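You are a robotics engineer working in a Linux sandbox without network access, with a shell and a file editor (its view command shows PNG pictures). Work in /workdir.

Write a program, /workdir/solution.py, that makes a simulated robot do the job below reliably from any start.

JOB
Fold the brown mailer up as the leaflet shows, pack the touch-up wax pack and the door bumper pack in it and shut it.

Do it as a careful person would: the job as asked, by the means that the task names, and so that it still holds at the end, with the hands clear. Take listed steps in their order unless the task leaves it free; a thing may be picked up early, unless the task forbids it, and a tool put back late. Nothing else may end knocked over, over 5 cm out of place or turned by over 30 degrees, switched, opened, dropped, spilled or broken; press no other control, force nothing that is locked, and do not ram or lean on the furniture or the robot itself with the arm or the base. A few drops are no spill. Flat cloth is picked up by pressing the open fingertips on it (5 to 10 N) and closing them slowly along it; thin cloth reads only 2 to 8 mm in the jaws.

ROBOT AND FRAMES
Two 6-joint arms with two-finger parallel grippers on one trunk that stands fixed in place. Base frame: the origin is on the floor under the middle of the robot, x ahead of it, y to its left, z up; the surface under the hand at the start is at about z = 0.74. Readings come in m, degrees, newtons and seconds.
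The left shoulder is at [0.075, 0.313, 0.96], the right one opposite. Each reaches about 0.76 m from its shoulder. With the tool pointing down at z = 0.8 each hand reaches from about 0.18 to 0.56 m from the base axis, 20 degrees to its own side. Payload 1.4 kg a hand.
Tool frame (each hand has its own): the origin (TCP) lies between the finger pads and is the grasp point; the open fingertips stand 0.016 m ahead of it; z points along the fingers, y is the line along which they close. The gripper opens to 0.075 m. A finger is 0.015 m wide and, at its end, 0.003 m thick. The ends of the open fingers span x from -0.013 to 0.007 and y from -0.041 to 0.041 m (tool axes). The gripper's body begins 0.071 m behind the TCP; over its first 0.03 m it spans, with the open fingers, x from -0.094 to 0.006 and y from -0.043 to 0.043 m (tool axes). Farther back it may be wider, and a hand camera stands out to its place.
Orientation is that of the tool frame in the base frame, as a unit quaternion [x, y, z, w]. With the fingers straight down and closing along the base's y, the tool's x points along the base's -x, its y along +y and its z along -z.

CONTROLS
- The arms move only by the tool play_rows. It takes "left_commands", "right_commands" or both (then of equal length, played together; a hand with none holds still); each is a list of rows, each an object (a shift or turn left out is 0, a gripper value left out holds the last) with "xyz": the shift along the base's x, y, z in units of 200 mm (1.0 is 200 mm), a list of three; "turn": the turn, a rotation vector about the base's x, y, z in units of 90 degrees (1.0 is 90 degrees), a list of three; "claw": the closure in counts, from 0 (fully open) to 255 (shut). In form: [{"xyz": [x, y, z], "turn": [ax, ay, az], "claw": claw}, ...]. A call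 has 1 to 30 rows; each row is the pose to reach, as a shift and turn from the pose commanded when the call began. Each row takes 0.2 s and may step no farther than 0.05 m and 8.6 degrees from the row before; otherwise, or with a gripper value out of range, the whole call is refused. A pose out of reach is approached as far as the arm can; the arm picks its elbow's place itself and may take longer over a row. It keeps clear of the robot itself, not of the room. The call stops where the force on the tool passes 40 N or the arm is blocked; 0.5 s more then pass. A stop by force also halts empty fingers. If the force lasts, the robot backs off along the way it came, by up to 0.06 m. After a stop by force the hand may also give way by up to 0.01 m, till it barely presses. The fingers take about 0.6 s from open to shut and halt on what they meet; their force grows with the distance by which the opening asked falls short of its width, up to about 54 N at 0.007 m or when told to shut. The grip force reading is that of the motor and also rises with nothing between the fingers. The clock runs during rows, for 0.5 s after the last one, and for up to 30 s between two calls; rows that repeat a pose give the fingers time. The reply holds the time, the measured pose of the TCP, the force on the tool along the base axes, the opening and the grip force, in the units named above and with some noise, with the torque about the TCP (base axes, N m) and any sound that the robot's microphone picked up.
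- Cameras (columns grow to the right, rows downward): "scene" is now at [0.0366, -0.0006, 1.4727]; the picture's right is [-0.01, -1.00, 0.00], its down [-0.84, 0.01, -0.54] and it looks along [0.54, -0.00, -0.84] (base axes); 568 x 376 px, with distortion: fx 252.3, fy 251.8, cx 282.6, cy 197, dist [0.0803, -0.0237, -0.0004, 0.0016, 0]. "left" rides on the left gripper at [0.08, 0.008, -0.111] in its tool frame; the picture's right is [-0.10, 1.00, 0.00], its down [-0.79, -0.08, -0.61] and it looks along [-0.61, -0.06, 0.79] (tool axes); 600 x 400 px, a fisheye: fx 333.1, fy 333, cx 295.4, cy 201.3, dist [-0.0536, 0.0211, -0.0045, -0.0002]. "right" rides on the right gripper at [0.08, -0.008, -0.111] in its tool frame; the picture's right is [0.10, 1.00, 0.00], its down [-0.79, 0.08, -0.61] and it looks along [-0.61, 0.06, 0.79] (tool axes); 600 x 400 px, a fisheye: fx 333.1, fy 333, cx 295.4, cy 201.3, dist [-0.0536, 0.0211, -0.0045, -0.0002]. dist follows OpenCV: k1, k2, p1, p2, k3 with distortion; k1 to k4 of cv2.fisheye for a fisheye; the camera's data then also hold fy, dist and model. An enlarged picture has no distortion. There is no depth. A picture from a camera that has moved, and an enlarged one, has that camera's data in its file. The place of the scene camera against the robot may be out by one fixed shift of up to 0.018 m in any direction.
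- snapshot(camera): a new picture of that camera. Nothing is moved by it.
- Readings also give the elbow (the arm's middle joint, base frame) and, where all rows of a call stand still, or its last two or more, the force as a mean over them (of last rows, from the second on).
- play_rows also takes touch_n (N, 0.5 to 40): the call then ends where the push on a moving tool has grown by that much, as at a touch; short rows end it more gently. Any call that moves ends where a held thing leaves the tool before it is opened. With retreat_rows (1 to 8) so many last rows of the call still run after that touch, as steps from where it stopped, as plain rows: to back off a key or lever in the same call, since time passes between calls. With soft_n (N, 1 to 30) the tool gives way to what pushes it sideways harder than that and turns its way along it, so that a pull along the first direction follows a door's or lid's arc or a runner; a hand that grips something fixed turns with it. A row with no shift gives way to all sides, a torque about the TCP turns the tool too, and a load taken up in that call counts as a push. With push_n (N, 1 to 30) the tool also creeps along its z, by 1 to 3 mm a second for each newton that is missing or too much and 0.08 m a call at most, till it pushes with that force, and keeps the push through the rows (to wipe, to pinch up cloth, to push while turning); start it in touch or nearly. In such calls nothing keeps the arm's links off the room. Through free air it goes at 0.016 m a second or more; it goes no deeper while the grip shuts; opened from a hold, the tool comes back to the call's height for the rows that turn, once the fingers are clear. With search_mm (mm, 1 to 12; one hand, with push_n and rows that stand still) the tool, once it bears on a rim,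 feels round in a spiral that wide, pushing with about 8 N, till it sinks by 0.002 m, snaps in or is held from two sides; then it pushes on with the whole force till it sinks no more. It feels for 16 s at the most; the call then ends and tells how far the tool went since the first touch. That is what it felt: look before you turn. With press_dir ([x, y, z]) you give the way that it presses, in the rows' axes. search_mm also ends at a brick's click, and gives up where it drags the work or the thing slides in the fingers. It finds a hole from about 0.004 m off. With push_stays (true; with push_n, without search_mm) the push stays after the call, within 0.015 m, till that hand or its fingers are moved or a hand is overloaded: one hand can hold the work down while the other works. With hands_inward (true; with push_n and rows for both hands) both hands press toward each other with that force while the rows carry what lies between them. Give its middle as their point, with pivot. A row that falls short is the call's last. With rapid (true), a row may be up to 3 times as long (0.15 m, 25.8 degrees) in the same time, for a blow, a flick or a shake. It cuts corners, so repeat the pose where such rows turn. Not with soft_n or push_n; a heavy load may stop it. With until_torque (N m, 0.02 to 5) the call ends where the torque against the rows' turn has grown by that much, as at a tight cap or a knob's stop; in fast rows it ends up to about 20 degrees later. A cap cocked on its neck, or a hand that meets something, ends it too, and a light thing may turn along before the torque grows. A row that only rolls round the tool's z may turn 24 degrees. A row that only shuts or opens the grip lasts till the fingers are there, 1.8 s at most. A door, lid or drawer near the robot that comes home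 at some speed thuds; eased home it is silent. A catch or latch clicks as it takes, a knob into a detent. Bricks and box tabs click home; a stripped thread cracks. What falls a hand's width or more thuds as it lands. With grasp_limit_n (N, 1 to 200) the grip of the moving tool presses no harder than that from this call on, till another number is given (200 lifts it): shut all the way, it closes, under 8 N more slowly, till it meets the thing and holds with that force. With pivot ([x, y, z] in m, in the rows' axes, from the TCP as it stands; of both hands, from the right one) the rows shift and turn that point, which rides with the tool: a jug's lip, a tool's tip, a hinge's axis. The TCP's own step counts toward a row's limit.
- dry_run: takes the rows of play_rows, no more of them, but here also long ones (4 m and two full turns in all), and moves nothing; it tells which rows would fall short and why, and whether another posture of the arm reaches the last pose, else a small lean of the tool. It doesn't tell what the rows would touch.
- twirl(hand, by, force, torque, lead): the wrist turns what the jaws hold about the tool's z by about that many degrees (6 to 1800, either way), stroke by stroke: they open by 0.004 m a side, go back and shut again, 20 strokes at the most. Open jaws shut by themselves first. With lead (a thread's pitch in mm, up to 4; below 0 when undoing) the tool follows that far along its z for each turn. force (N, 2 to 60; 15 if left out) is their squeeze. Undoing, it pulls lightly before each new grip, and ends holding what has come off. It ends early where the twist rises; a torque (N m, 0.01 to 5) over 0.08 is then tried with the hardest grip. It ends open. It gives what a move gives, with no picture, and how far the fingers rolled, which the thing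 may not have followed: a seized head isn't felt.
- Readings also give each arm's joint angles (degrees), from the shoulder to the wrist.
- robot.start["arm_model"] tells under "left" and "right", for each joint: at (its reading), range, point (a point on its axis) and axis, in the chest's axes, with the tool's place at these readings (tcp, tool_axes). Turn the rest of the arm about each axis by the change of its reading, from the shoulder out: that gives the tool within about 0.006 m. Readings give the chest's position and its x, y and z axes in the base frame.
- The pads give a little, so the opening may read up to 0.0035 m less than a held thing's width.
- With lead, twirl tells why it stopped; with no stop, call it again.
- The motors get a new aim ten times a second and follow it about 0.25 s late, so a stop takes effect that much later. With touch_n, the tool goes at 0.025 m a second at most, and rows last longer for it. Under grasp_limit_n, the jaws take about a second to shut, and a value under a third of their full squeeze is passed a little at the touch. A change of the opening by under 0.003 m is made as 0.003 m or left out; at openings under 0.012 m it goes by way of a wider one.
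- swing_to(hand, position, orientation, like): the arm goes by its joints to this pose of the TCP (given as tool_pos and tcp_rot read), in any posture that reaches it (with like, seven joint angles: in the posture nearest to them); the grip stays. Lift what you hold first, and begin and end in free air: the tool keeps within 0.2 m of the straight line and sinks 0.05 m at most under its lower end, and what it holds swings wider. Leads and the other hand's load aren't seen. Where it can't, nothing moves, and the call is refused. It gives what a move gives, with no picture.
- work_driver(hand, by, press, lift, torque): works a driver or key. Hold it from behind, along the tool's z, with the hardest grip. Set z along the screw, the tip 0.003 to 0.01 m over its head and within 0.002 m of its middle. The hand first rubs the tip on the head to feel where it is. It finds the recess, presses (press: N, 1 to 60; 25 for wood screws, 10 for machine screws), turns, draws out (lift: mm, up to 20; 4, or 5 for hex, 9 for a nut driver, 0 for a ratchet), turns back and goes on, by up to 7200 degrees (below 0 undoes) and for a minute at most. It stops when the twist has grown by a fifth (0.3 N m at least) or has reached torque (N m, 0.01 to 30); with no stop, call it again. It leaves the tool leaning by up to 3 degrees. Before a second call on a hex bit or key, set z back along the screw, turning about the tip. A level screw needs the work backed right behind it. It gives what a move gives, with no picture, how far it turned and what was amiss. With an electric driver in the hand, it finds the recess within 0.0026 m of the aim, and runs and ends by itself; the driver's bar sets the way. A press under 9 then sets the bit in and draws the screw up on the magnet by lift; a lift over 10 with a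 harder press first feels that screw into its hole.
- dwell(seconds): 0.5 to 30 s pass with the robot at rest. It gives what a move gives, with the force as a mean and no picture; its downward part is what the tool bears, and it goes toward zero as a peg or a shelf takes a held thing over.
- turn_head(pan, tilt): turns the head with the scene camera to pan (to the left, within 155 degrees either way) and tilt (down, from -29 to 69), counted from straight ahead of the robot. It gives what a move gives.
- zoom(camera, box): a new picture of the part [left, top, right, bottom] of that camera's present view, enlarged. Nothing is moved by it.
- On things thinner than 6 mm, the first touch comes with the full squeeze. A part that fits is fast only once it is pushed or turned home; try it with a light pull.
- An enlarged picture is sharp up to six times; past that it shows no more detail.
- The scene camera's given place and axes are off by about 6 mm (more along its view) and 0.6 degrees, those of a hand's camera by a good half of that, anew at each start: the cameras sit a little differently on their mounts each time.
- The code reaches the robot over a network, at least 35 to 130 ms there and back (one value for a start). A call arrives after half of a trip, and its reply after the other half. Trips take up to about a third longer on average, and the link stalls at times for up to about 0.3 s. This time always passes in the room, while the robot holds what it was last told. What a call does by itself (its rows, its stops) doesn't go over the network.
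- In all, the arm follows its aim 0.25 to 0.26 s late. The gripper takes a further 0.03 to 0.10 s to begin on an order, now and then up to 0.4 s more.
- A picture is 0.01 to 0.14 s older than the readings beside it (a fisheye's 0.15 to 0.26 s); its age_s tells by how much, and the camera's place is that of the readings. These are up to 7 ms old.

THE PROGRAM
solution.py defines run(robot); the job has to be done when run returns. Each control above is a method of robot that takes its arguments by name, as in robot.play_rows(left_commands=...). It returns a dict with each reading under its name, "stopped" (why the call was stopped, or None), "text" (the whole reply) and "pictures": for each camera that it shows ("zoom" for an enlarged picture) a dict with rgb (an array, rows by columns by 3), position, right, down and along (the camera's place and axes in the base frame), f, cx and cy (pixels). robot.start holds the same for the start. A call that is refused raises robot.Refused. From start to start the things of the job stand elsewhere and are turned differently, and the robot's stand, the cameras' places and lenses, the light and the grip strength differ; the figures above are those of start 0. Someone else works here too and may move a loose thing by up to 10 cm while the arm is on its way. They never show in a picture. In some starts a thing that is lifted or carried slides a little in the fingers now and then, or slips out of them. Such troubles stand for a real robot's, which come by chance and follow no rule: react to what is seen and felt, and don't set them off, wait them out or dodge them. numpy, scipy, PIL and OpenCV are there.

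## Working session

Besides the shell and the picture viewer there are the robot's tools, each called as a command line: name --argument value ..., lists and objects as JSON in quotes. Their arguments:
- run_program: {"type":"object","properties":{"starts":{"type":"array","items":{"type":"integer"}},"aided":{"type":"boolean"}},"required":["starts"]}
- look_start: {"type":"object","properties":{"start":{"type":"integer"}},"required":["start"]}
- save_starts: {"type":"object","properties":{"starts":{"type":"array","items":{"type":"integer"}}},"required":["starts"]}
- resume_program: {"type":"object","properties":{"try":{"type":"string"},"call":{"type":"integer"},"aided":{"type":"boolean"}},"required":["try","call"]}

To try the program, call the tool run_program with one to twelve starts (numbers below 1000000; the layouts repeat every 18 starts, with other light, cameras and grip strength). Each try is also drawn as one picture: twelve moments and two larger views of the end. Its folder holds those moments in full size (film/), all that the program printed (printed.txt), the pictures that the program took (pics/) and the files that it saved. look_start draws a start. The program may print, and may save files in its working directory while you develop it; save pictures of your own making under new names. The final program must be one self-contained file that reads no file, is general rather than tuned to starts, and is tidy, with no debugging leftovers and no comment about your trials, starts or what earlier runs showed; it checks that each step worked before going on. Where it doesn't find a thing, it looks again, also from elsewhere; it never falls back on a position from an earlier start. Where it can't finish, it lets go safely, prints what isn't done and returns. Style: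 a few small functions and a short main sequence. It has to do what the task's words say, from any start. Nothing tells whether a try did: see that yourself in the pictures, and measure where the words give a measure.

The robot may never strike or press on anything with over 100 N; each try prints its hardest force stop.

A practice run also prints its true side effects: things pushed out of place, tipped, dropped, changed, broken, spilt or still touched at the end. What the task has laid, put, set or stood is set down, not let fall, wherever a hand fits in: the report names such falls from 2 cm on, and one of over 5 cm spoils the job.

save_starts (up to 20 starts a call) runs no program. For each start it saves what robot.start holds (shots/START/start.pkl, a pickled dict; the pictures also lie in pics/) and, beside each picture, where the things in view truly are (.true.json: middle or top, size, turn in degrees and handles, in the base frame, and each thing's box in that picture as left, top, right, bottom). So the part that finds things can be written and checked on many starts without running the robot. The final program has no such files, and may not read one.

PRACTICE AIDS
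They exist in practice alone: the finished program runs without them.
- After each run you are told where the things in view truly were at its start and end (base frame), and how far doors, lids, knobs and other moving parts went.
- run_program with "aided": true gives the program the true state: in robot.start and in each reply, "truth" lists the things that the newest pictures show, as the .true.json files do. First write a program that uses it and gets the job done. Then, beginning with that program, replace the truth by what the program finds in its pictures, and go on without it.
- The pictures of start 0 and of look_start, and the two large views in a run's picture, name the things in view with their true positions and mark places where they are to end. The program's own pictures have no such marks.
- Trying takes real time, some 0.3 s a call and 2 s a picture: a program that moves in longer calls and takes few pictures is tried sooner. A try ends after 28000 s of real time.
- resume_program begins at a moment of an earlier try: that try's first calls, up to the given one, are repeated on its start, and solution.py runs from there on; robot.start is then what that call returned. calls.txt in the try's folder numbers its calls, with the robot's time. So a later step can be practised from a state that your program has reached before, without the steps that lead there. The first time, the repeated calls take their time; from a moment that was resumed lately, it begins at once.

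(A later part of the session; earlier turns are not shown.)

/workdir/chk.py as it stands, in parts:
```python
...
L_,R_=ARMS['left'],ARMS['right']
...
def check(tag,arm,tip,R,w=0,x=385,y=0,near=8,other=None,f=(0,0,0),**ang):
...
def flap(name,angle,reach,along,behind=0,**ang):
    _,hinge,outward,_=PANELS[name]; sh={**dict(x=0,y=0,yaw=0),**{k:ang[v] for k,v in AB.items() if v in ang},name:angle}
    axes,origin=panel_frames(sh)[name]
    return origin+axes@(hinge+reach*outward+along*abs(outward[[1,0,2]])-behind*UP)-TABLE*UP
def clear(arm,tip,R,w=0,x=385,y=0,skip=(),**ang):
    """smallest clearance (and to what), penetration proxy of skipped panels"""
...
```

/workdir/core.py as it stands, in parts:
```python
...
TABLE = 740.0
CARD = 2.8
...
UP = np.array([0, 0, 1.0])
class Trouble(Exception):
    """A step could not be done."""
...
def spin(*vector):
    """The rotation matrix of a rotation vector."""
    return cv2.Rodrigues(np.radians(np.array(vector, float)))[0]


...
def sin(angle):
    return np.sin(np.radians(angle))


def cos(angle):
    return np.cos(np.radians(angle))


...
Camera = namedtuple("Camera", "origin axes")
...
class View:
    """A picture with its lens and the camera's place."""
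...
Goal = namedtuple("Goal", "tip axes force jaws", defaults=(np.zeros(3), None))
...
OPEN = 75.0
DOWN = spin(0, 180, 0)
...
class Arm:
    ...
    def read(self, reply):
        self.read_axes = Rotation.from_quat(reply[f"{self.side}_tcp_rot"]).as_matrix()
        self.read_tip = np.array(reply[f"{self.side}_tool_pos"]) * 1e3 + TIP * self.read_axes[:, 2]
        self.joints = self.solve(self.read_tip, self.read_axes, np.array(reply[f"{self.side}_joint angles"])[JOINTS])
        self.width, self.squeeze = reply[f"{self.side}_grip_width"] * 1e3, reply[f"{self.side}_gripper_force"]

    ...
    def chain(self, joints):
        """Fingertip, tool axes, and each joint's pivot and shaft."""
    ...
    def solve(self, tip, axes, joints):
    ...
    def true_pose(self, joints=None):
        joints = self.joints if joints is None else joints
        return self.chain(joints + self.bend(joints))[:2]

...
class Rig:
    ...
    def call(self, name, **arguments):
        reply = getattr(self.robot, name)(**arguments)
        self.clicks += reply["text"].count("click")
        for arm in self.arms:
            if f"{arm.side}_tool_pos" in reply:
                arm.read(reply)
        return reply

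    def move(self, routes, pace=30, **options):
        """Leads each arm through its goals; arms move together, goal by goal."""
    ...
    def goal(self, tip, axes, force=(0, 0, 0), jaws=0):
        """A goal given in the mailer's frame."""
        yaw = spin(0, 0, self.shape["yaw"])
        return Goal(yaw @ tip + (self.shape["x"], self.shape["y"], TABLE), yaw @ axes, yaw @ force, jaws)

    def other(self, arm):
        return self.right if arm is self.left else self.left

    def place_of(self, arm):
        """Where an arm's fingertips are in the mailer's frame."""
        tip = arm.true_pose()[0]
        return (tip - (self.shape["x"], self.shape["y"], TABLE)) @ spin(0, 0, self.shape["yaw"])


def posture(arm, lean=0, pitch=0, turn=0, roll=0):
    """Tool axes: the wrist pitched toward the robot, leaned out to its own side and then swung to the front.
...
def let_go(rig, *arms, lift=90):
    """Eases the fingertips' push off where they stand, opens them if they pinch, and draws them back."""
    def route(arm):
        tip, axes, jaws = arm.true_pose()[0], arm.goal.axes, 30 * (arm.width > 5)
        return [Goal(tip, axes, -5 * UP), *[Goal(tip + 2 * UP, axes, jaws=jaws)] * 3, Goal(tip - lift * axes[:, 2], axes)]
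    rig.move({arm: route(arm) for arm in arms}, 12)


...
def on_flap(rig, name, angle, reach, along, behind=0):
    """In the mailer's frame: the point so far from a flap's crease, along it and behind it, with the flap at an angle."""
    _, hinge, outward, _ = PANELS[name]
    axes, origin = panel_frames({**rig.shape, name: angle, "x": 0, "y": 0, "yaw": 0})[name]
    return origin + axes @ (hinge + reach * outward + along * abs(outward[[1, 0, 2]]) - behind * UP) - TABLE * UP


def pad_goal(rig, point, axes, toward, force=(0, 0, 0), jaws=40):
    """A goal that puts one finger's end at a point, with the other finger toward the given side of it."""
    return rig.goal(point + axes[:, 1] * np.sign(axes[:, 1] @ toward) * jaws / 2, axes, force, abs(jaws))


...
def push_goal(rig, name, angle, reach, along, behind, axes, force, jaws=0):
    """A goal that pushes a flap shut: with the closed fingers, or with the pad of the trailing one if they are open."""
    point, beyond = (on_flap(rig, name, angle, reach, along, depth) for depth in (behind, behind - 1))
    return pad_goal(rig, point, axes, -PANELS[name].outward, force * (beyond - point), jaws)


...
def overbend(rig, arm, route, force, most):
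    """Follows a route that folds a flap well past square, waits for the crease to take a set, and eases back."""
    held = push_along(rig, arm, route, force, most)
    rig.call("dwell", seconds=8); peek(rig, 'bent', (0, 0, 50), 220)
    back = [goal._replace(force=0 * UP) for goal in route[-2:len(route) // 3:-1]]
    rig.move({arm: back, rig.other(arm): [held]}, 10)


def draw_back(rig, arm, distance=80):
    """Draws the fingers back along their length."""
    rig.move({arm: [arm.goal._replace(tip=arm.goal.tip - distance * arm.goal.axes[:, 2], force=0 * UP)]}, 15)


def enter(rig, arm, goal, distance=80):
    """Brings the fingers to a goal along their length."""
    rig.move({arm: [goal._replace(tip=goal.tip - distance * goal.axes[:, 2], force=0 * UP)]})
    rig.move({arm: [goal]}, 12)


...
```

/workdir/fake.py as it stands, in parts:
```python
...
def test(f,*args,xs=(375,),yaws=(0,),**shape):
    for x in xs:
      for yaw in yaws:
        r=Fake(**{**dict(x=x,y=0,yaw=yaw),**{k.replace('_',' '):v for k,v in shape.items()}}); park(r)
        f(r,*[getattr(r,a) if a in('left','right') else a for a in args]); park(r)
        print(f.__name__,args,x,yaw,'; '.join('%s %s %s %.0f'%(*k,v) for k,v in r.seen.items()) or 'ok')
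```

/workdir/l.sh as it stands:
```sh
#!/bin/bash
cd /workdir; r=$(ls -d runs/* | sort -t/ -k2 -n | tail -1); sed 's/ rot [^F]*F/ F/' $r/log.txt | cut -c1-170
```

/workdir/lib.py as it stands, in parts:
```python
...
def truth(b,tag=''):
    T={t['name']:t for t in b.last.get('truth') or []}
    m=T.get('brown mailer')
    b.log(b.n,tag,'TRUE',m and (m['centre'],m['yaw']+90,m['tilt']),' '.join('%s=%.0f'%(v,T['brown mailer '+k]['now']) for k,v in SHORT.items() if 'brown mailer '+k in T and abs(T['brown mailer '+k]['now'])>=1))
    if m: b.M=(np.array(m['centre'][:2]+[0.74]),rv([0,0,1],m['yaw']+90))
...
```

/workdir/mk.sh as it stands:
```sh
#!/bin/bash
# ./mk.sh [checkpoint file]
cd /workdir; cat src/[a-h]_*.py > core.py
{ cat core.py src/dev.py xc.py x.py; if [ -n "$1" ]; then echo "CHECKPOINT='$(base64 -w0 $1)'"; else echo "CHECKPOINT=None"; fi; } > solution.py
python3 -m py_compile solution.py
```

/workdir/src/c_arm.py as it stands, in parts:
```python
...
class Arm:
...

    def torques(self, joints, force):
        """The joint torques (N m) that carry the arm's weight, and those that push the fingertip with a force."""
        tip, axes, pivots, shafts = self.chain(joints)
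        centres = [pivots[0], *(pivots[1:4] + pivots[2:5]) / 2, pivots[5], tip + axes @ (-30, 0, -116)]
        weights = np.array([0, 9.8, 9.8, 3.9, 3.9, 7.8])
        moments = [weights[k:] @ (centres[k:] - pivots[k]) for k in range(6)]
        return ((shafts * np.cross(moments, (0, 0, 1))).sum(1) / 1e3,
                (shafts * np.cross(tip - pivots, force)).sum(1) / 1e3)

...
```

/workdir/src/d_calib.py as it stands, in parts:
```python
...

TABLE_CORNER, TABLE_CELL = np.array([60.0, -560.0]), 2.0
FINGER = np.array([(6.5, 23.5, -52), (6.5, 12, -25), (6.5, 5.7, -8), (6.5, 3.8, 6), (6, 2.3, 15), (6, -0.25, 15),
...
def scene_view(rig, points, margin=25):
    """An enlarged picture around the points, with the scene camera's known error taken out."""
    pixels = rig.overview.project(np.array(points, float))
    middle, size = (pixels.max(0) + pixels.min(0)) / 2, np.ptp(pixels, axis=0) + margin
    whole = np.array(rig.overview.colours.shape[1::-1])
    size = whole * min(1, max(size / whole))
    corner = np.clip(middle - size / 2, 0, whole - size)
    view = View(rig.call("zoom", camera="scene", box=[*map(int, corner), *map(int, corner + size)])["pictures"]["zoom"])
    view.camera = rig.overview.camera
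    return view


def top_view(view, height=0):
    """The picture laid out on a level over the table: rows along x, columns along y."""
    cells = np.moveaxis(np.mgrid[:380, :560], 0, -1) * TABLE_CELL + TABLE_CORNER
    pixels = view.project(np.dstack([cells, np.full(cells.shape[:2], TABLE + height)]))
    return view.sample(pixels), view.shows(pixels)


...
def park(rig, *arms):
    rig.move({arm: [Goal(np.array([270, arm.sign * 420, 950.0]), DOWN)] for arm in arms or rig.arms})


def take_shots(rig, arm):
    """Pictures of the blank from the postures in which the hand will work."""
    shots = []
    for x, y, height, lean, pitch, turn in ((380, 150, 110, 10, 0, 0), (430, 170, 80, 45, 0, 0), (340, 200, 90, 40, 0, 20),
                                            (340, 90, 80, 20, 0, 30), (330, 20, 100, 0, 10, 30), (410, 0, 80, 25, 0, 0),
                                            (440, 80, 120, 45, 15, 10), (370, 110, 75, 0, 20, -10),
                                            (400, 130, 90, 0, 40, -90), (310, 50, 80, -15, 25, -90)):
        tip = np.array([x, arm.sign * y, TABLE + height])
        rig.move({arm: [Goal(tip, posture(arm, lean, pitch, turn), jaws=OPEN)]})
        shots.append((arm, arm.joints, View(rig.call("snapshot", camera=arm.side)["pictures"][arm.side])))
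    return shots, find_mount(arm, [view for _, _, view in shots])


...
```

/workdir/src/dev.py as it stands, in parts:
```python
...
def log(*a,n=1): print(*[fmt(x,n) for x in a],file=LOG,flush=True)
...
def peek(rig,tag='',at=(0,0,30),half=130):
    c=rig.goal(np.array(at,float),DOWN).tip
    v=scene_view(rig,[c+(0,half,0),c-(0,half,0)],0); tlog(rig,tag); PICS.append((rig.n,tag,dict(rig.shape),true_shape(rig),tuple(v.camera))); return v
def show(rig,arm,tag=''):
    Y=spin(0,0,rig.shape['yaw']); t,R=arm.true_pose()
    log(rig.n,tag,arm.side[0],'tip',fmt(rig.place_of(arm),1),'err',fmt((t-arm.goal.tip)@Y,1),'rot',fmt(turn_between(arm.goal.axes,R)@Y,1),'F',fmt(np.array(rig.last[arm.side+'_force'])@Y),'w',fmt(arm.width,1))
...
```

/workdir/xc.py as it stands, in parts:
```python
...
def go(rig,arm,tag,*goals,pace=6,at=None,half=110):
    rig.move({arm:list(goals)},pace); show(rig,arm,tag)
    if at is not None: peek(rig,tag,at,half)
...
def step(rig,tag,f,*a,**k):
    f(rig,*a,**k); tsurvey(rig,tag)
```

```bash
cd /workdir && cat > src/g_pack.py <<'E'


# ---------------------------------------------------------------- the packs

Pack = namedtuple("Pack", "name length width green")
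Place = namedtuple("Place", "middle yaw")
PACKS = Pack("touch-up wax pack", 110, 45, True), Pack("door bumper pack", 85, 52, False)
PACK_HEIGHT = 18.0


def fit_pack(pack, cells, eye, level):
    """The place at which a pack lying on that level casts the outline of these cells, and the misfit."""
    ways = np.array([(cos(angle), sin(angle)) for angle in range(0, 360, 10)])
    extents, fits = (cells @ ways.T).max(0), []
    middle = np.array([*(cells.max(0) + cells.min(0)) / 2, TABLE + level + PACK_HEIGHT / 2])
    box = (np.mgrid[:2, :2, :2].reshape(3, 8).T - 0.5) * (pack.length, pack.width, PACK_HEIGHT)
    for yaw in range(0, 180, 2):
        rays = middle + box @ spin(0, 0, yaw).T - eye
        outline = (eye + rays * (middle[2] - eye[2]) / rays[:, 2:])[:, :2]
        shift, misfit = np.linalg.lstsq(ways, extents - (outline @ ways.T).max(0), rcond=None)[:2]
        fits.append((np.sqrt(misfit[0] / len(ways)), Place(middle + (*shift, 0), yaw)))
    return min(fits, key=lambda fit: fit[0])


def pack_in(view, pack, level=0):
    """Where a picture shows the pack, known by its colour and size; None if it doesn't."""
    colours, shown = top_view(view, level + PACK_HEIGHT / 2)
    red, green, blue = np.moveaxis(colours, -1, 0)
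    tinted = shown & (np.maximum(green, blue) - red > 0.2) & ((green > blue) == pack.green)
    count, blobs = cv2.connectedComponents(cv2.dilate(np.uint8(tinted), np.ones((5, 5))))
    patches = [np.argwhere(tinted & (blobs == blob)) * TABLE_CELL + TABLE_CORNER for blob in range(1, count)]
    fits = [fit_pack(pack, cells, view.camera.origin, level) for cells in patches if len(cells) > 60]
    log('  pack_in', pack.name, [(fit[0], fit[1].middle, fit[1].yaw) for fit in fits])
    return min((fit for fit in fits if fit[0] < 6), key=lambda fit: fit[0], default=(0, None))[1]


def hand_view(rig, arm):
    view = View(rig.call("snapshot", camera=arm.side)["pictures"][arm.side])
    tip, axes = arm.true_pose()
    view.camera = Camera(tip + axes @ arm.mount.origin, axes @ arm.mount.axes)
    return view


def find_pack(rig, pack):
    """Looks for a pack on either half of the table, then with the hands' cameras."""
    for sign in 1, -1:
        place = pack_in(scene_view(rig, [(x, sign * y, TABLE) for x in (270, 700) for y in (-60, 540)], 0), pack)
        if place:
            return place
    for arm in rig.arms:
        for x in 330, 460:
            rig.move({arm: [Goal(np.array([x, arm.sign * 380, 900.0]), DOWN, jaws=OPEN)]})
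            place = pack_in(hand_view(rig, arm), pack)
            if place:
                return place
        park(rig, arm)
    raise Trouble(f"the {pack.name} is not to be seen")


def grasp_axes(arm, place):
    """Tool axes that close across a pack, tilted along it no more than the reach asks for; and that tilt."""
    for tilt in range(0, 45, 5):
        for roll in sorted((-arm.sign * place.yaw + turns * 180 for turns in (-1, 0, 1)), key=lambda roll: abs(roll - 25))[:2]:
            axes = posture(arm, roll=roll)
            axes = axes @ spin(0, tilt * np.sign(axes[:, 0] @ (place.middle - arm.pivots[1])), 0)
            joints = arm.solve(place.middle, axes, arm.home)
            if joints[2] > 52 and (abs(joints - arm.limits.T) > 10).all() and abs(joints[5]) < arm.limits[5, 1]:
                return axes, arm.read_axes.T @ UP * 0 + axes.T @ posture(arm, roll=roll)
    raise Trouble("a pack lies out of reach")


def pick_pack(rig, arm, pack, place):
    """Takes a pack across its width; returns its axes in the hand."""
    for _ in range(4):
        axes, grip = grasp_axes(arm, place)
        rig.move({arm: [Goal(place.middle - 75 * axes[:, 2], axes, jaws=OPEN)]})
        expected, place = place, pack_in(hand_view(rig, arm), pack)
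        if not place:
            raise Trouble(f"the {pack.name} is no longer there")
        if np.linalg.norm(place.middle - expected.middle) < 25 and abs(sin(place.yaw - expected.yaw)) < 0.3:
            break
    axes, grip = grasp_axes(arm, place)
    rig.move({arm: [Goal(place.middle + rise * UP, axes, -push * UP) for rise, push in ((30, 0), (0, 0), (-13, 3))]}, 8)
    show(rig, arm, 'table')
    rig.move({arm: [Goal(arm.goal.tip * (1, 1, 0) + (arm.true_pose()[0][2] + 6) * UP, axes)] * 3}, 8)
    rig.move({arm: [arm.goal._replace(jaws=0)] * 6}, grasp_limit_n=12); show(rig, arm, 'closed')
    rig.move({arm: [arm.goal._replace(tip=arm.goal.tip + 25 * UP)]}, 10); show(rig, arm, 'lifted')
    check_held(arm, pack)
    return grip


def check_held(arm, pack):
    if abs(arm.width - pack.width + 1) > 6:
        raise Trouble(f"the {pack.name} is not in the fingers")


def release_pack(rig, arm, pack):
    rig.move({arm: [arm.goal._replace(force=0 * UP, jaws=pack.width + 8)] * 4}, grasp_limit_n=200)


def put_in_box(rig, arm, pack, level):
    """Lowers the pack between the lid and the front wall onto that level."""
    def inside(u, v, height, pitch, press=0, jaws=None):
        return rig.goal((u, arm.sign * v, height), posture(arm, 0, pitch, 0, 90), -press * UP, jaws)
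    rig.move({arm: [inside(-5, 260, 60, 16), inside(-5, 200, 100, 16), inside(-5, 8, 100, 16)]}, 20); show(rig, arm, 'over')
    check_held(arm, pack); peek(rig, 'over', (0, 0, 60), 170)
    rig.move({arm: [inside(0, 8, 62, 15), inside(6, 8, level + 28, 12), inside(9, 8, level + 12, 10), inside(9, 8, level + 9, 10, 2)]}, 6)
    show(rig, arm, 'down'); peek(rig, 'down', (0, 0, 60), 170)
    release_pack(rig, arm, pack); show(rig, arm, 'open')
    rig.move({arm: [inside(5, 8, level + 35, 12), inside(-3, 8, 100, 16)]}, 8)
    rig.move({arm: [inside(-10, 200, 150, 16)]})


def pack_one(rig, pack, level):
    place = find_pack(rig, pack)
    arm = rig.left if place.middle[1] > rig.shape["y"] else rig.right
    pick_pack(rig, arm, pack, place)
    put_in_box(rig, arm, pack, level)
E
sed -i 's/return axes, arm.read_axes.T @ UP \* 0 + axes.T @ posture(arm, roll=roll)/return axes, axes.T @ posture(arm, roll=roll)/' src/g_pack.py
python3 - <<'E'
import re
s=open('/workdir/src/d_calib.py').read()
s=s.replace('np.array([60.0, -560.0])','np.array([60.0, -640.0])').replace('np.mgrid[:380, :560]','np.mgrid[:380, :640]')
open('/workdir/src/d_calib.py','w').write(s)
E
cat > t_p.py <<'E'
from chk import *
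for A in L_,R_:
  for yaw in 0,30,90,154:
    ax,g=grasp_axes(A,Place(np.array([560,A.sign*400,749.]),yaw)); print(A.side,yaw,np.round(ax[:,0],2),np.round(ax[:,2],2),np.degrees(np.arctan2(ax[1,0],ax[0,0]))%180)
E
cat > x.py <<'E'
def plog(rig):
    for n in 'touch-up wax pack','door bumper pack':
        t=rig.truth.get(n); t and log(n,np.array(t['centre'])*1e3,t['yaw'],t['tilt'])
def experiment(rig):
    rig.shape['back wall']=89
    step(rig,'wax',pack_one,PACKS[0],CARD); plog(rig)
    step(rig,'bump',pack_one,PACKS[1],CARD+PACK_HEIGHT); plog(rig)
E
./mk.sh runs/058_start11/ck_lroll.pkl; python3 t_p.py
```

```text
left 0 [-0.97  0.   -0.26] [ 0.26  0.   -0.97] 0.0
left 30 [-0.84 -0.48 -0.26] [ 0.22  0.13 -0.97] 30.0
left 90 [-0.  1. -0.] [ 0.  0. -1.] 90.00000000000001
left 154 [-0.9   0.44 -0.  ] [ 0.  0. -1.] 154.0
right 0 [-0.97  0.   -0.26] [ 0.26  0.   -0.97] 0.0
right 30 [-0.84 -0.48 -0.26] [ 0.22  0.13 -0.97] 30.0
right 90 [-0. -1. -0.] [ 0.  0. -1.] 89.99999999999999
right 154 [-0.87  0.42 -0.26] [ 0.23 -0.11 -0.97] 154.0
```

```bash
cd /workdir && cat > t_p.py <<'E'
from chk import *
A=L_; P=np.array([560,400,749.])
for roll in -26,0,26,60:
  for tilt in 0,5,10,15:
    axes=posture(A,roll=roll); axes=axes@spin(0,tilt*np.sign(axes[:,0]@(P-A.pivots[1])),0)
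    q=A.solve(P,axes,A.home); print(roll,tilt,np.round(q),np.round(np.linalg.norm(A.chain(q)[0]-P),1))
E
python3 t_p.py
```

```text
-26 0 [-13.  92.  28. 455.  90.  14.] 171.9
-26 5 [-12.  78.  28.  70.  91.  14.] 5.4
-26 10 [-12.  67.  50.  54.  92.  14.] 0.0
-26 15 [-11.  60.  63.  42.  94.  14.] 0.0
0 0 [-10.  92.  28. 455.  90. -10.] 175.4
0 5 [-11.  78.  28.  70.  89. -11.] 8.1
0 10 [-11.  67.  50.  54.  88. -11.] 0.0
0 15 [-11.  60.  63.  42.  87. -11.] 0.0
26 0 [ -9. 108. 133. 192.  90. -35.] 167.0
26 5 [-10.  75.  33.  68.  87. -35.] 0.0
26 10 [-11.  67.  50.  56.  84. -36.] 0.0
26 15 [-12.  61.  61.  46.  81. -37.] 0.0
60 0 [ -7.  75.  35.  71.  90. -67.] 0.0
60 5 [ -8.  70.  43.  65.  85. -68.] 0.0
60 10 [-10.  67.  49.  60.  81. -70.] 0.0
60 15 [-12.  64.  54.  57.  76. -71.] 0.0
```

```bash
cd /workdir && python3 - <<'E'
s=open('src/g_pack.py').read()
s=s.replace('''            joints = arm.solve(place.middle, axes, arm.home)
            if joints[2] > 52 and (abs(joints - arm.limits.T) > 10).all() and abs(joints[5]) < arm.limits[5, 1]:
''','''            if arm.reaches(place.middle, axes):
''')
open('src/g_pack.py','w').write(s)
s=open('src/c_arm.py').read()
s=s.replace('''    def torques(self''','''    def reaches(self, tip, axes):
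        """Whether the arm gets there with a bent elbow and no joint at its stop."""
        joints = self.solve(tip, axes, self.home)
        inside = (joints > self.limits[:, 0] + 8) & (joints < self.limits[:, 1] - 8)
        return inside.all() and joints[2] > 48 and np.linalg.norm(self.chain(joints)[0] - tip) < 1

    def torques(self''')
open('src/c_arm.py','w').write(s)
E
./mk.sh runs/058_start11/ck_lroll.pkl
```

```text
(no output)
```

resume_program --try "058_start11" --call 391 --aided true

```text
start 11: the program ran to its end; ended at 795 s after 40 calls; force stops 0; side effects: none; picture: runs/059_start11/film.png
truly, at the start (base frame, m): brown mailer middle [0.404, -0.057, 0.741], turned -54.0 degrees; touch-up wax pack middle [0.473, 0.249, 0.749], turned 162.0 degrees; brown mailer inside top [0.407, -0.055, 0.743], turned -54.0 degrees; door bumper pack middle [0.513, -0.408, 0.749], turned 157.0 degrees; black bar pull middle [0.531, 0.65, 0.825], turned -95.0 degrees; cabinet hinge carton middle [0.37, 0.73, 0.832], turned 180.0 degrees; brown mailer right front ear middle [0.402, -0.201, 0.741], turned to -0.0 degrees (shut 90.0, open 0.0); brown mailer left lid wing middle [0.482, 0.131, 0.741], turned to 0.0 degrees (shut 90.0, open 0.0); brown mailer left inner wall middle [0.289, 0.099, 0.741], turned to 0.0 degrees (shut 90.0, open 0.0)
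truly, at the end (base frame, m): brown mailer middle [0.435, 0.014, 0.741], turned -84.0 degrees; touch-up wax pack middle [0.44, 0.022, 0.752], turned 96.0 degrees; brown mailer inside top [0.439, 0.014, 0.743], turned -84.0 degrees; door bumper pack middle [0.439, 0.009, 0.77], turned -81.0 degrees; cabinet hinge carton middle [0.37, 0.73, 0.832], turned 180.0 degrees; black bar pull middle [0.531, 0.65, 0.825], turned -95.0 degrees; brown mailer left lid wing middle [0.482, 0.125, 0.86], turned to 0.4 degrees (shut 90.0, open 0.0); brown mailer right lid wing middle [0.495, -0.083, 0.86], turned to 26.3 degrees (shut 90.0, open 0.0); brown mailer left wall top middle [0.425, 0.104, 0.805], turned to 79.7 degrees (shut 90.0, open 0.0); brown mailer right wall top middle [0.444, -0.076, 0.805], turned to 77.1 degrees (shut 90.0, open 0.0); brown mailer right front ear middle [0.413, -0.079, 0.772], turned to 89.5 degrees (shut 90.0, open 0.0); brown mailer left outer wall middle [0.424, 0.107, 0.773], turned to 89.6 degrees (shut 90.0, open 0.0); brown mailer right outer wall middle [0.445, -0.079, 0.773], turned to 89.7 degrees (shut 90.0, open 0.0); brown mailer left inner wall middle [0.425, 0.1, 0.775], turned to 99.6 degrees (shut 90.0, open 0.0); brown mailer right inner wall middle [0.444, -0.072, 0.775], turned to 102.1 degrees (shut 90.0, open 0.0); brown mailer right back ear middle [0.476, -0.072, 0.772], turned to 89.5 degrees (shut 90.0, open 0.0)
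truly, parts that move: brown mailer right front ear turns from 90 (shut) to 0 (open) degrees: -0 at the start, -0 to 89.5 on the way, 89.5 at the end; brown mailer left lid wing turns from 90 (shut) to 0 (open) degrees: 0 at the start, 0 to 0.5 on the way, 0.4 at the end; brown mailer left inner wall turns from 90 (shut) to 0 (open) degrees: 0 at the start, 0 to 109.6 on the way, 99.6 at the end; brown mailer left wall top turns from 90 (shut) to 0 (open) degrees: 9.6 at the start, 9.5 to 98.7 on the way, 79.7 at the end; brown mailer left outer wall turns from 90 (shut) to 0 (open) degrees: 46.4 at the start, 45.4 to 90.4 on the way, 89.6 at the end; brown mailer right lid wing turns from 90 (shut) to 0 (open) degrees: 27.7 at the start, 26.3 to 27.7 on the way, 26.3 at the end; brown mailer right wall top turns from 90 (shut) to 0 (open) degrees: 77.9 at the start, 77.1 to 77.9 on the way, 77.1 at the end; brown mailer left front ear turns from 90 (shut) to 0 (open) degrees: 88.9 at the start, 88.8 to 90 on the way, 89.5 at the end
```

```bash
cd /workdir; ./l.sh; python3 tools.py last 4 340 '0:'
```

```text
  pack_in touch-up wax pack 4.1 479.8 244.1 749.0 150
  pack_in touch-up wax pack 3.4 477.6 244.8 749.0 152
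395 table l tip 75.6 239.9 -0.4 err -1.0 1.9 3.6 F -1 -1 6 w 74.9
397 closed l tip 77.4 240.7 6.4 err 0.7 2.8 0.8 F 2 -1 -0 w 44.1
398 lifted l tip 76.0 241.1 26.4 err -0.7 3.2 -4.2 F 4 -1 -3 w 44.1
399 over l tip -6.6 9.3 98.6 err -1.6 1.3 -1.4 F -5 7 -0 w 44.1
400 over TRUE 434 15 7  F=89 B=89 lfe=90 lbe=90 lo=90 lt=80 li=100 rt=77 ri=102
401 down l tip 6.9 9.7 12.2 err -2.1 1.7 0.4 F -4 1 5 w 44.1
402 down TRUE 434 15 7  F=89 B=89 lfe=90 rfe=90 lbe=90 rbe=90 lo=90 lt=80 li=100 ro=90 rt=77 ri=102
403 open l tip 10.1 8.8 12.8 err 1.1 0.8 1.0 F -1 0 2 w 53.0
410 wax TRUE 434 15 7  F=89 lfe=90 rfe=90 lo=90 lt=80 li=100 ro=90 rt=77 ri=102 rw=26
CHECKPOINT wax call 410
touch-up wax pack 440.0 22.0 752.0 97.0 0
door bumper pack 513.0 -408.0 749.0 157.0 0
  pack_in door bumper pack 
  pack_in door bumper pack 2.3 484.0 -425.2 749.0 156
  pack_in door bumper pack 2.5 487.6 -423.9 749.0 154
415 table r tip 25.6 -428.9 -2.2 err -2.6 0.1 1.8 F 2 0 8 w 74.9
417 closed r tip 27.9 -429.0 4.8 err -0.3 0.0 1.0 F -3 1 0 w 50.9
418 lifted r tip 29.3 -429.6 26.3 err 1.1 -0.6 -2.5 F 10 -3 -2 w 50.9
420 over r tip -5.9 -9.1 98.4 err -0.9 -1.1 -1.6 F -6 -8 0 w 50.9
421 over TRUE 434 15 7  F=89 B=89 rfe=90 rbe=90 lt=80 li=100 ro=90 rt=77 ri=102 rw=26
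422 down r tip 5.4 -7.5 26.3 err -3.6 0.5 -3.5 F -5 -5 3 w 50.9
423 down TRUE 435 14 6  F=89 B=89 rfe=90 lbe=90 rbe=90 lo=90 lt=80 li=100 ro=90 rt=77 ri=102 L=-1
424 open r tip 6.3 -8.1 27.1 err -2.7 -0.1 -2.7 F -4 -2 0 w 59.9
431 bump TRUE 435 14 6  F=89 lfe=90 rfe=90 lo=90 lt=80 li=100 ro=90 rt=77 ri=102 rw=26
CHECKPOINT bump call 431
touch-up wax pack 440.0 22.0 752.0 96.0 0
door bumper pack 439.0 9.0 770.0 -81.0 0
runs/059_start11 18
```

View /workdir/tmp/a.png

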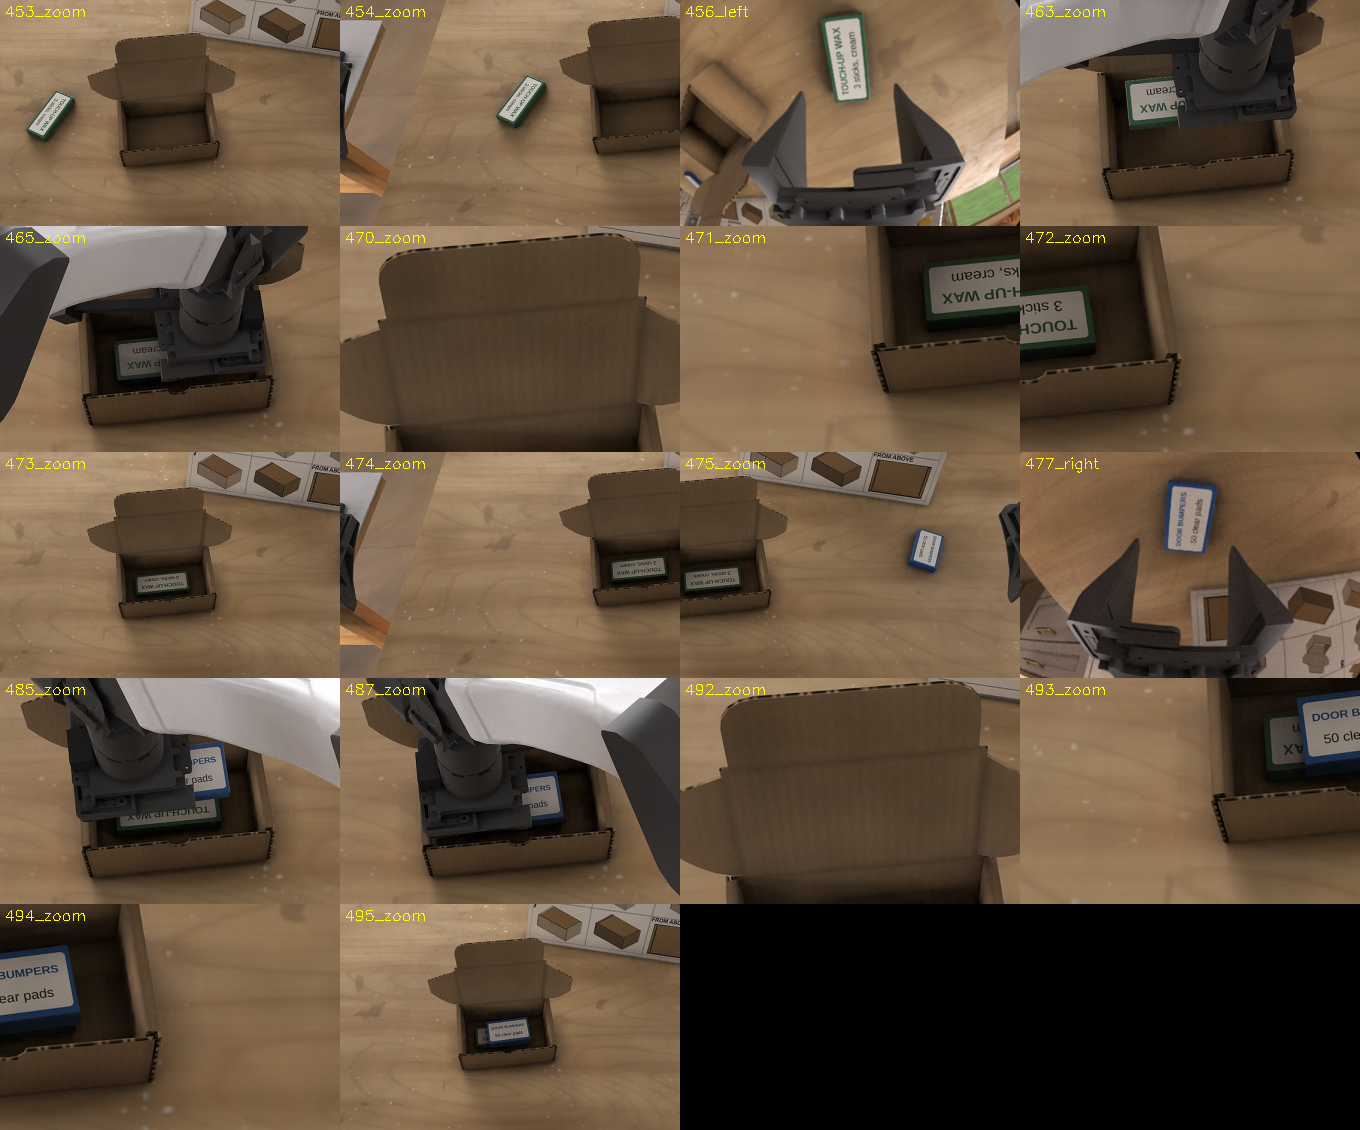

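```bash
cd /workdir
cat > t_p.py <<'E'
from chk import *
box=dict(F=89,B=89,lo=90,lt=80,li=100,ro=90,rt=80,ri=100,lfe=90,rfe=90,lbe=90,rbe=90,rw=88)
for x in (420,):
  for lean,pitch,v in (25,0,-20),(35,0,-20),(45,0,-25):
    H=(R_,(59,v,182),posture(R_,lean,pitch,0,90),0)
    check('hold%d'%lean,*H[:3],30,x=x,near=12,f=(0,0,-8),**box)
  H=(R_,(59,-20,182),posture(R_,35,0,0,90),0,)
  for P in (52,0,25,130),(55,0,10,110),(50,0,0,90):
   print(P)
   for w in -20,10,50,90,120,146:
    check('w%d'%w,L_,flap('left lid wing',w,42,185,4,**box),posture(L_,*P),0,x=x,near=10,other=H,lw=max(0,w),**box)
E
python3 t_p.py
```

```text
hold25     [ 59 -20 182] |  | low 248 j3 5 
hold35     [ 59 -20 182] |  | low 223 j3 20 
hold45     [ 59 -25 182] |  | low 198 j3 32 
(52, 0, 25, 130)
w-20       [ 77 120 129] | lw:fin0 tip6, OTHER fin-fin 104 | low 136 j6 39 
w10        [ 55 124 130] | lw:fin0 tip0, OTHER fin-fin 109 | low 136 j6 39 
w50        [ 29 112 130] | lw:fin0 tip0, OTHER rail-fin 102 | low 137 j6 42 
w90        [ 17  86 131] | lw:fin0 tip0, OTHER rail-fin 86 | low 137 j6 47 
w120       [ 20  65 130] | lw:fin3 tip0, OTHER rail-fin 68 | low 137 j6 50 
w146       [ 32  50 130] | lw:fin6 tip1, OTHER rail-fin 51 | low 137 j6 51 
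(55, 0, 10, 110)
w-20       [ 77 120 129] | lw:fin4 tip9, OTHER fin-fin 116 | low 119 j5 37 
w10        [ 55 124 130] | lw:fin0 tip0, OTHER fin-fin 119 | low 119 j5 37 
w50        [ 29 112 130] | lw:fin0 tip0, OTHER fin-fin 109 | low 120 j5 38 
w90        [ 17  86 131] | lw:fin3 tip0, OTHER fin-fin 89 | low 120 j5 40 
w120       [ 20  65 130] | lw:fin3 tip0, OTHER rail-fin 69 | low 120 j5 42 
w146       [ 32  50 130] | lw:fin4 tip0, OTHER rail-fin 55 | low 120 j5 43 
(50, 0, 0, 90)
w-20       [ 77 120 129] | lw:fin10, OTHER fin-fin 110 | low 132 j4 39 
w10        [ 55 124 130] | lw:fin0 tip0, OTHER fin-fin 114 | low 132 j5 39 
w50        [ 29 112 130] | lw:fin0 tip0, OTHER fin-fin 103 | low 133 j5 39 
w90        [ 17  86 131] | lw:fin2 tip0, OTHER fin-fin 80 | low 133 j5 40 
w120       [ 20  65 130] | lw:fin0 tip0, OTHER fin-fin 62 | low 133 j5 41 
w146       [ 32  50 130] | L:fin8, T:fin3, lw:fin0 tip0, OTHER fin-fin 50 | low 133 j5 42 
```

```bash
cd /workdir && cat > src/h_shut.py <<'E'


# ---------------------------------------------------------------- shutting the box

def tuck_grip(rig, arm, angle=0, press=0, jaws=0):
    """A goal with the fingers on either side of the tuck flap, bent to an angle."""
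    tip = on_flap(rig, "tuck flap", angle, 10, arm.sign * 20)
    return rig.goal(tip, spin(0, -angle, 0) @ posture(arm, 38, 0, 0, 90), -press * UP, jaws)


def hold_tuck(rig, arm):
    enter(rig, arm, tuck_grip(rig, arm, jaws=45), 100)
    rig.move({arm: [tuck_grip(rig, arm, 0, press) for press in (0, 0, 0, 0, 0, 0, 7)]}, 8, grasp_limit_n=30)
    show(rig, arm, 'tuck held')


def fold_wing(rig, arm):
    wing, holder = f"{arm.side} lid wing", rig.other(arm)
    hold_tuck(rig, holder)
    route = [push_goal(rig, wing, angle, 42, 185, 4, posture(arm, 55, 0, 10, 110), 1)
             for angle in np.r_[np.linspace(rig.shape.get(wing, 0) - 20, 70, 5), 90, 110, 130, 148]]
    enter(rig, arm, route[0]._replace(force=0 * UP), 60)
    overbend(rig, arm, route[1:], 0.5, 4)
    draw_back(rig, arm)
    let_go(rig, holder)


def fold_tuck(rig, arm):
    hold_tuck(rig, arm)
    rig.move({arm: [tuck_grip(rig, arm, angle, 5) for angle in range(15, 106, 15)]}, 8)
    rig.call("dwell", seconds=6); show(rig, arm, 'tuck bent'); peek(rig, 'tuck', (30, 0, 120), 200)
    rig.move({arm: [tuck_grip(rig, arm, angle, 3) for angle in (90, 75, 60)]}, 8)
    let_go(rig, arm)


def shut_lid(rig, arm):
    """Takes the corner of lid and tuck flap between the fingers, and steers the flap in behind the front wall."""
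    def astride(lid, tuck, pitch, press, jaws=None):
        rig.shape["lid"] = lid
        axes, front = posture(arm, 10, pitch, 0, 90), on_flap(rig, "tuck flap", tuck, 36, 0, CARD / 2)
        backward = axes[:, 1] * np.sign(axes[0, 1])
        on_lid, within = (on_flap(rig, "lid", lid, 60, 0, depth) for depth in (CARD / 2, CARD / 2 - 1))
        width = min(70, (on_lid - front) @ (within - on_lid) / (backward @ (within - on_lid)))
        return rig.goal(front + backward * (width - (jaws or width) / 2), axes, -press * UP, jaws or width)
    first = astride(0, rig.shape["tuck flap"], 0, 0, 60)
    rig.move({arm: [first._replace(tip=first.tip + (0, 0, 70))]})
    rig.move({arm: [first._replace(tip=first.tip + (0, 0, 15)), first]}, 8, grasp_limit_n=200)
    for stage in (10, 75, 0, 3), (22, 95, 0, 4), (38, 108, 8, 3), (50, 112, 15, 2.5), (58, 112, 19, 2.5), (66, 106, 20, 2.5), (76, 98, 20, 3, 70), (90, 90, 15, 6, 70):
        go(rig, arm, str(stage[:2]), astride(*stage), pace=5, at=(0, 0, 80), half=190)
    rig.call("dwell", seconds=8)
    let_go(rig, arm)
E
cat > t_p.py <<'E'
from fake import *
import core
core.go=lambda rig,arm,tag,*g,pace=6,**k:(rig.move({arm:list(g)},pace),print(tag,np.round(rig.place_of(arm)),round(g[-1].jaws,1)))
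box=dict(front_wall=89,back_wall=89)
for a in 'left','right': test(fold_wing,a,xs=(400,430),**box)
test(fold_tuck,'right',xs=(400,430),**box)
test(shut_lid,'right',xs=(420,),tuck_flap=55,**box)
E
cat > x.py <<'E'
def experiment(rig):
    rig.shape['back wall']=89
    step(rig,'lwing',fold_wing,rig.left)
    step(rig,'rwing',fold_wing,rig.right)
    step(rig,'tuck',fold_tuck,rig.right)
E
./mk.sh runs/059_start11/ck_bump.pkl; python3 t_p.py
```

```text
fold_wing ('left',) 400 0 ok
fold_wing ('left',) 430 0 fold_wing:1119/hold_tuck:1112/enter:797 r j3 -2
fold_wing ('right',) 400 0 ok
fold_wing ('right',) 430 0 fold_wing:1119/hold_tuck:1112/enter:797 l j3 -2
fold_tuck ('right',) 400 0 fold_tuck:1130 r j4 -30; fold_tuck:1132 r j4 -25
fold_tuck ('right',) 430 0 fold_tuck:1129/hold_tuck:1112/enter:797 r j3 -2; fold_tuck:1130 r j4 -24; fold_tuck:1132 r j4 -20
(10, 75) [ 15.  -7. 165.] 36.3
(22, 95) [  6.  -0. 152.] 40.0
(38, 108) [ -9.  -0. 126.] 41.3
(50, 112) [-17.  -1. 108.] 42.7
(58, 112) [-21.  -1.  96.] 45.0
(66, 106) [-24.  -2.  84.] 51.8
(76, 98) [-25.  -2.  67.] 70
(90, 90) [-20.  -2.  39.] 70
shut_lid ('right',) 420 0 shut_lid:1146 r j4 -1406; shut_lid:1146 r miss -177; shut_lid:1146 r lead -50; shut_lid:1147 r j4 -5696; shut_lid:1147 r miss -226; shut_lid:1147 r lead -98; shut_lid:1149 r j4 -6502; shut_lid:1149 r miss -110; shut_lid:1151/let_go:703 r j4 -6438; park:617 r j4 -6470
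```

```bash
cd /workdir && cat > t_p.py <<'E'
from chk import *
box=dict(F=89,B=89,lo=90,lt=80,li=100,ro=90,rt=80,ri=100,lfe=90,rfe=90,lbe=90,rbe=90,rw=88,lw=88)
for x in (400,430):
 for lean,v,r in (38,-20,10),(55,-30,15),(65,-40,22),(75,-50,25),(85,-52,25):
  out=[]
  for T in 0,30,60,80,105:
    tip=flap('tuck flap',T,r,v,**box); R=spin(0,-T,0)@posture(R_,lean,0,0,90)
    q=R_.solve(tip+(x,0,TABLE),R,R_.home); c=clear(R_,tip,R,3,x=x,skip=('T',),T=T,**box)
    out.append('%d:[%d %d %d %d] %d %s'%(T,*q[2:],c[0],c[1]))
  print(x,lean,' | '.join(out))
E
python3 t_p.py
```

```text
400 38 0:[71 54 56 -57] 5 L:tip | 30:[111 10 72 -60] 5 L:tip | 60:[138 -37 87 -71] 4 L:tip | 80:[146 -76 93 -83] 4 L:tip | 105:[139 -118 92 -99] -30 j4
400 55 0:[87 37 39 -57] 9 L:tip | 30:[120 -3 51 -62] 8 L:tip | 60:[143 -47 61 -74] 8 L:tip | 80:[149 -82 65 -84] 5 j4 | 105:[143 -117 64 -98] -29 j4
400 65 0:[95 27 29 -56] 16 L:tip | 30:[124 -10 37 -62] 15 L:tip | 60:[144 -52 45 -74] 14 L:tip | 80:[149 -83 48 -84] 4 j4 | 105:[144 -115 47 -97] -27 j4
400 75 0:[103 12 19 -50] 17 j5 | 30:[126 -21 25 -60] 17 L:tip | 60:[142 -57 29 -74] 17 L:tip | 80:[146 -83 31 -84] 4 j4 | 105:[105 101 -31 81] -33 j5
400 85 0:[114 -26 11 -26] 9 j5 | 30:[128 -45 14 -47] 12 j5 | 60:[138 -67 16 -68] 14 j5 | 80:[140 -83 17 -82] 4 j4 | 105:[97 109 -17 79] -21 j4
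430 38 0:[58 60 56 -59] 5 L:tip | 30:[104 12 70 -61] 5 L:tip | 60:[132 -35 84 -72] 4 L:tip | 80:[140 -73 90 -83] 4 L:tip | 105:[134 -112 89 -99] -24 j4
430 55 0:[76 42 39 -59] 9 L:tip | 30:[113 0 49 -64] 8 L:tip | 60:[136 -45 59 -75] 8 L:tip | 80:[143 -77 62 -84] 8 rw:fin | 105:[137 -111 62 -97] -23 j4
430 65 0:[84 33 28 -58] 16 L:tip | 30:[116 -7 36 -64] 15 L:tip | 60:[137 -49 43 -75] 14 L:tip | 80:[143 -79 45 -84] 8 j4 | 105:[137 -109 45 -97] -21 j4
430 75 0:[93 18 18 -52] 16 j5 | 30:[118 -17 24 -61] 17 L:tip | 60:[135 -54 28 -74] 17 L:tip | 80:[139 -78 29 -84] 9 j4 | 105:[95 106 -29 82] -31 j5
430 85 0:[105 -20 10 -28] 8 j5 | 30:[120 -40 13 -48] 11 j5 | 60:[130 -63 15 -69] 13 j5 | 80:[133 -78 16 -82] 8 rw:fin | 105:[87 115 -16 79] -27 j4
```

```bash
cd /workdir && python3 - <<'E'
s=open('src/h_shut.py').read()
s=s[:s.index('def fold_tuck')]+'''def fold_tuck(rig, arm):
    hold_tuck(rig, arm)
    rig.move({arm: [tuck_grip(rig, arm, angle, 5) for angle in range(13, 79, 13)]}, 8)
    rig.call("dwell", seconds=6); show(rig, arm, 'tuck bent'); peek(rig, 'tuck', (30, 0, 120), 200)
    rig.move({arm: [tuck_grip(rig, arm, angle, 3) for angle in (60, 45)]}, 8)
    let_go(rig, arm)


def shut_lid(rig, arm):
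    """Takes the corner of lid and tuck flap between the fingers, and steers the flap in behind the front wall."""
    def astride(lid, tuck, pitch, press, jaws=None):
        rig.shape["lid"] = lid
        front, backward = on_flap(rig, "tuck flap", tuck, 36, 0, CARD / 2), np.array([cos(pitch), 0, sin(pitch)])
        on_lid, within = (on_flap(rig, "lid", lid, 60, 0, depth) for depth in (CARD / 2, CARD / 2 - 1))
        width = (on_lid - front) @ (within - on_lid) / (backward @ (within - on_lid))
        return pad_goal(rig, front, pitched(pitch), backward, -press * UP, jaws or width)

    def pressing(lid, pitch, press):
        return pad_goal(rig, on_flap(rig, "lid", lid, 66, 0, CARD / 2), pitched(pitch), (-1, 0, 0), -press * UP, 72)

    def pitched(pitch):
        return spin(0, -pitch, 0) @ posture(arm, 32, 0, 0, 90)
    first = astride(0, rig.shape["tuck flap"], 0, 0, 60)
    rig.move({arm: [first._replace(tip=first.tip + (-10, 0, 50))]})
    rig.move({arm: [first._replace(tip=first.tip + (0, 0, 12)), first]}, 8, grasp_limit_n=200)
    for stage in (8, 72, 0, 3, 52), (20, 95, 0, 4), (36, 108, 8, 3), (48, 112, 15, 2.5), (58, 112, 19, 2.5), (67, 105, 20, 2.5):
        go(rig, arm, str(stage[:2]), astride(*stage), pace=5, at=(0, 0, 80), half=190)
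    for stage in (68, 18, 2.5), (78, 15, 3), (90, 12, 6):
        go(rig, arm, str(stage[:2]), pressing(*stage), pace=5, at=(0, 0, 80), half=190)
    rig.call("dwell", seconds=8)
    let_go(rig, arm)
'''
open('src/h_shut.py','w').write(s)
E
./mk.sh runs/059_start11/ck_bump.pkl; python3 t_p.py 2>/dev/null >/dev/null; cat > t_q.py <<'E'
from fake import *
import core
core.go=lambda rig,arm,tag,*g,pace=6,**k:(rig.move({arm:list(g)},pace),print(tag,np.round(rig.place_of(arm)),round(g[-1].jaws,1)))
box=dict(front_wall=89,back_wall=89)
test(fold_tuck,'right',xs=(400,430),**box)
test(shut_lid,'right',xs=(400,430),tuck_flap=45,**box)
E
python3 t_q.py | tail -13
```

```text
(78, 15) [-41.   0.  71.] 72
(90, 12) [-43.   0.  59.] 72
shut_lid ('right',) 400 0 shut_lid:1151 r j3 -3; shut_lid:1152 r j3 -1
(8, 72) [ 35.  -0. 181.] 52
(20, 95) [  8.   0. 154.] 39.5
(36, 108) [ -8.   0. 129.] 40.5
(48, 112) [-16.   0. 111.] 41.6
(58, 112) [-21.   0.  96.] 44.8
(67, 105) [-24.   0.  82.] 52.6
(68, 18) [-37.   0.  80.] 72
(78, 15) [-41.   0.  71.] 72
(90, 12) [-43.   0.  59.] 72
shut_lid ('right',) 430 0 shut_lid:1151 r j3 -10; shut_lid:1151 r j4 -377; shut_lid:1151 r miss -123; shut_lid:1152 r j4 -730; shut_lid:1152 r miss -87; shut_lid:1154 r j4 -713; shut_lid:1156 r j4 -650; shut_lid:1158/let_go:703 r j4 -661; park:617 r j4 -710
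```

resume_program --try "059_start11" --call 431 --aided true

```text
start 11: the program ran to its end; ended at 845 s after 24 calls; force stops 0; side effects: care box is still touched; care box lid is still touched; care box flap is still touched; care box right side is still touched; picture: runs/060_start11/film.png
truly, at the start (base frame, m): brown mailer middle [0.404, -0.057, 0.741], turned -54.0 degrees; touch-up wax pack middle [0.473, 0.249, 0.749], turned 162.0 degrees; brown mailer inside top [0.407, -0.055, 0.743], turned -54.0 degrees; door bumper pack middle [0.513, -0.408, 0.749], turned 157.0 degrees; black bar pull middle [0.531, 0.65, 0.825], turned -95.0 degrees; cabinet hinge carton middle [0.37, 0.73, 0.832], turned 180.0 degrees; brown mailer right front ear middle [0.402, -0.201, 0.741], turned to -0.0 degrees (shut 90.0, open 0.0); brown mailer left lid wing middle [0.482, 0.131, 0.741], turned to 0.0 degrees (shut 90.0, open 0.0); brown mailer left inner wall middle [0.289, 0.099, 0.741], turned to 0.0 degrees (shut 90.0, open 0.0)
truly, at the end (base frame, m): brown mailer middle [0.241, -0.346, 0.794], turned -177.0 degrees; touch-up wax pack middle [0.271, -0.347, 0.787], turned 1.0 degrees; brown mailer inside top [0.242, -0.35, 0.795], turned -177.0 degrees; door bumper pack middle [0.292, -0.35, 0.795], turned -177.0 degrees; brown mailer tuck flap middle [0.35, -0.41, 0.96], turned to 3.5 degrees (shut 90.0, open 0.0); brown mailer lid middle [0.306, -0.407, 0.891], turned to -1.1 degrees (shut 90.0, open 0.0); brown mailer right lid wing middle [0.219, -0.402, 0.947], turned to 26.3 degrees (shut 90.0, open 0.0); brown mailer left lid wing middle [0.373, -0.38, 0.85], turned to 95.1 degrees (shut 90.0, open 0.0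); brown mailer right wall top middle [0.199, -0.352, 0.896], turned to 77.1 degrees (shut 90.0, open 0.0); brown mailer back wall middle [0.259, -0.403, 0.818], turned to 89.8 degrees (shut 90.0, open 0.0); brown mailer right back ear middle [0.182, -0.383, 0.866], turned to 89.5 degrees (shut 90.0, open 0.0); brown mailer right inner wall middle [0.186, -0.351, 0.869], turned to 102.1 degrees (shut 90.0, open 0.0); brown mailer right outer wall middle [0.179, -0.351, 0.871], turned to 89.7 degrees (shut 90.0, open 0.0); brown mailer left wall top middle [0.351, -0.343, 0.799], turned to 79.7 degrees (shut 90.0, open 0.0); brown mailer front wall middle [0.256, -0.29, 0.823], turned to 89.4 degrees (shut 90.0, open 0.0); brown mailer left inner wall middle [0.331, -0.343, 0.776], turned to 99.5 degrees (shut 90.0, open 0.0)
truly, parts that move: brown mailer right front ear turns from 90 (shut) to 0 (open) degrees: -0 at the start, -0 to -0 on the way, -0 at the end; brown mailer left lid wing turns from 90 (shut) to 0 (open) degrees: 0 at the start, 0 to 160.9 on the way, 95.1 at the end; brown mailer left inner wall turns from 90 (shut) to 0 (open) degrees: 0 at the start, 0 to 99.6 on the way, 99.5 at the end; brown mailer left wall top turns from 90 (shut) to 0 (open) degrees: 79.7 at the start, 79.7 to 79.7 on the way, 79.7 at the end; brown mailer right lid wing turns from 90 (shut) to 0 (open) degrees: 26.3 at the start, 26.3 to 26.3 on the way, 26.3 at the end; brown mailer right wall top turns from 90 (shut) to 0 (open) degrees: 77.1 at the start, 77.1 to 77.1 on the way, 77.1 at the end; brown mailer left outer wall turns from 90 (shut) to 0 (open) degrees: 89.6 at the start, 89.6 to 89.6 on the way, 89.6 at the end; brown mailer right outer wall turns from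 90 (shut) to 0 (open) degrees: 89.7 at the start, 89.7 to 89.7 on the way, 89.7 at the end
```

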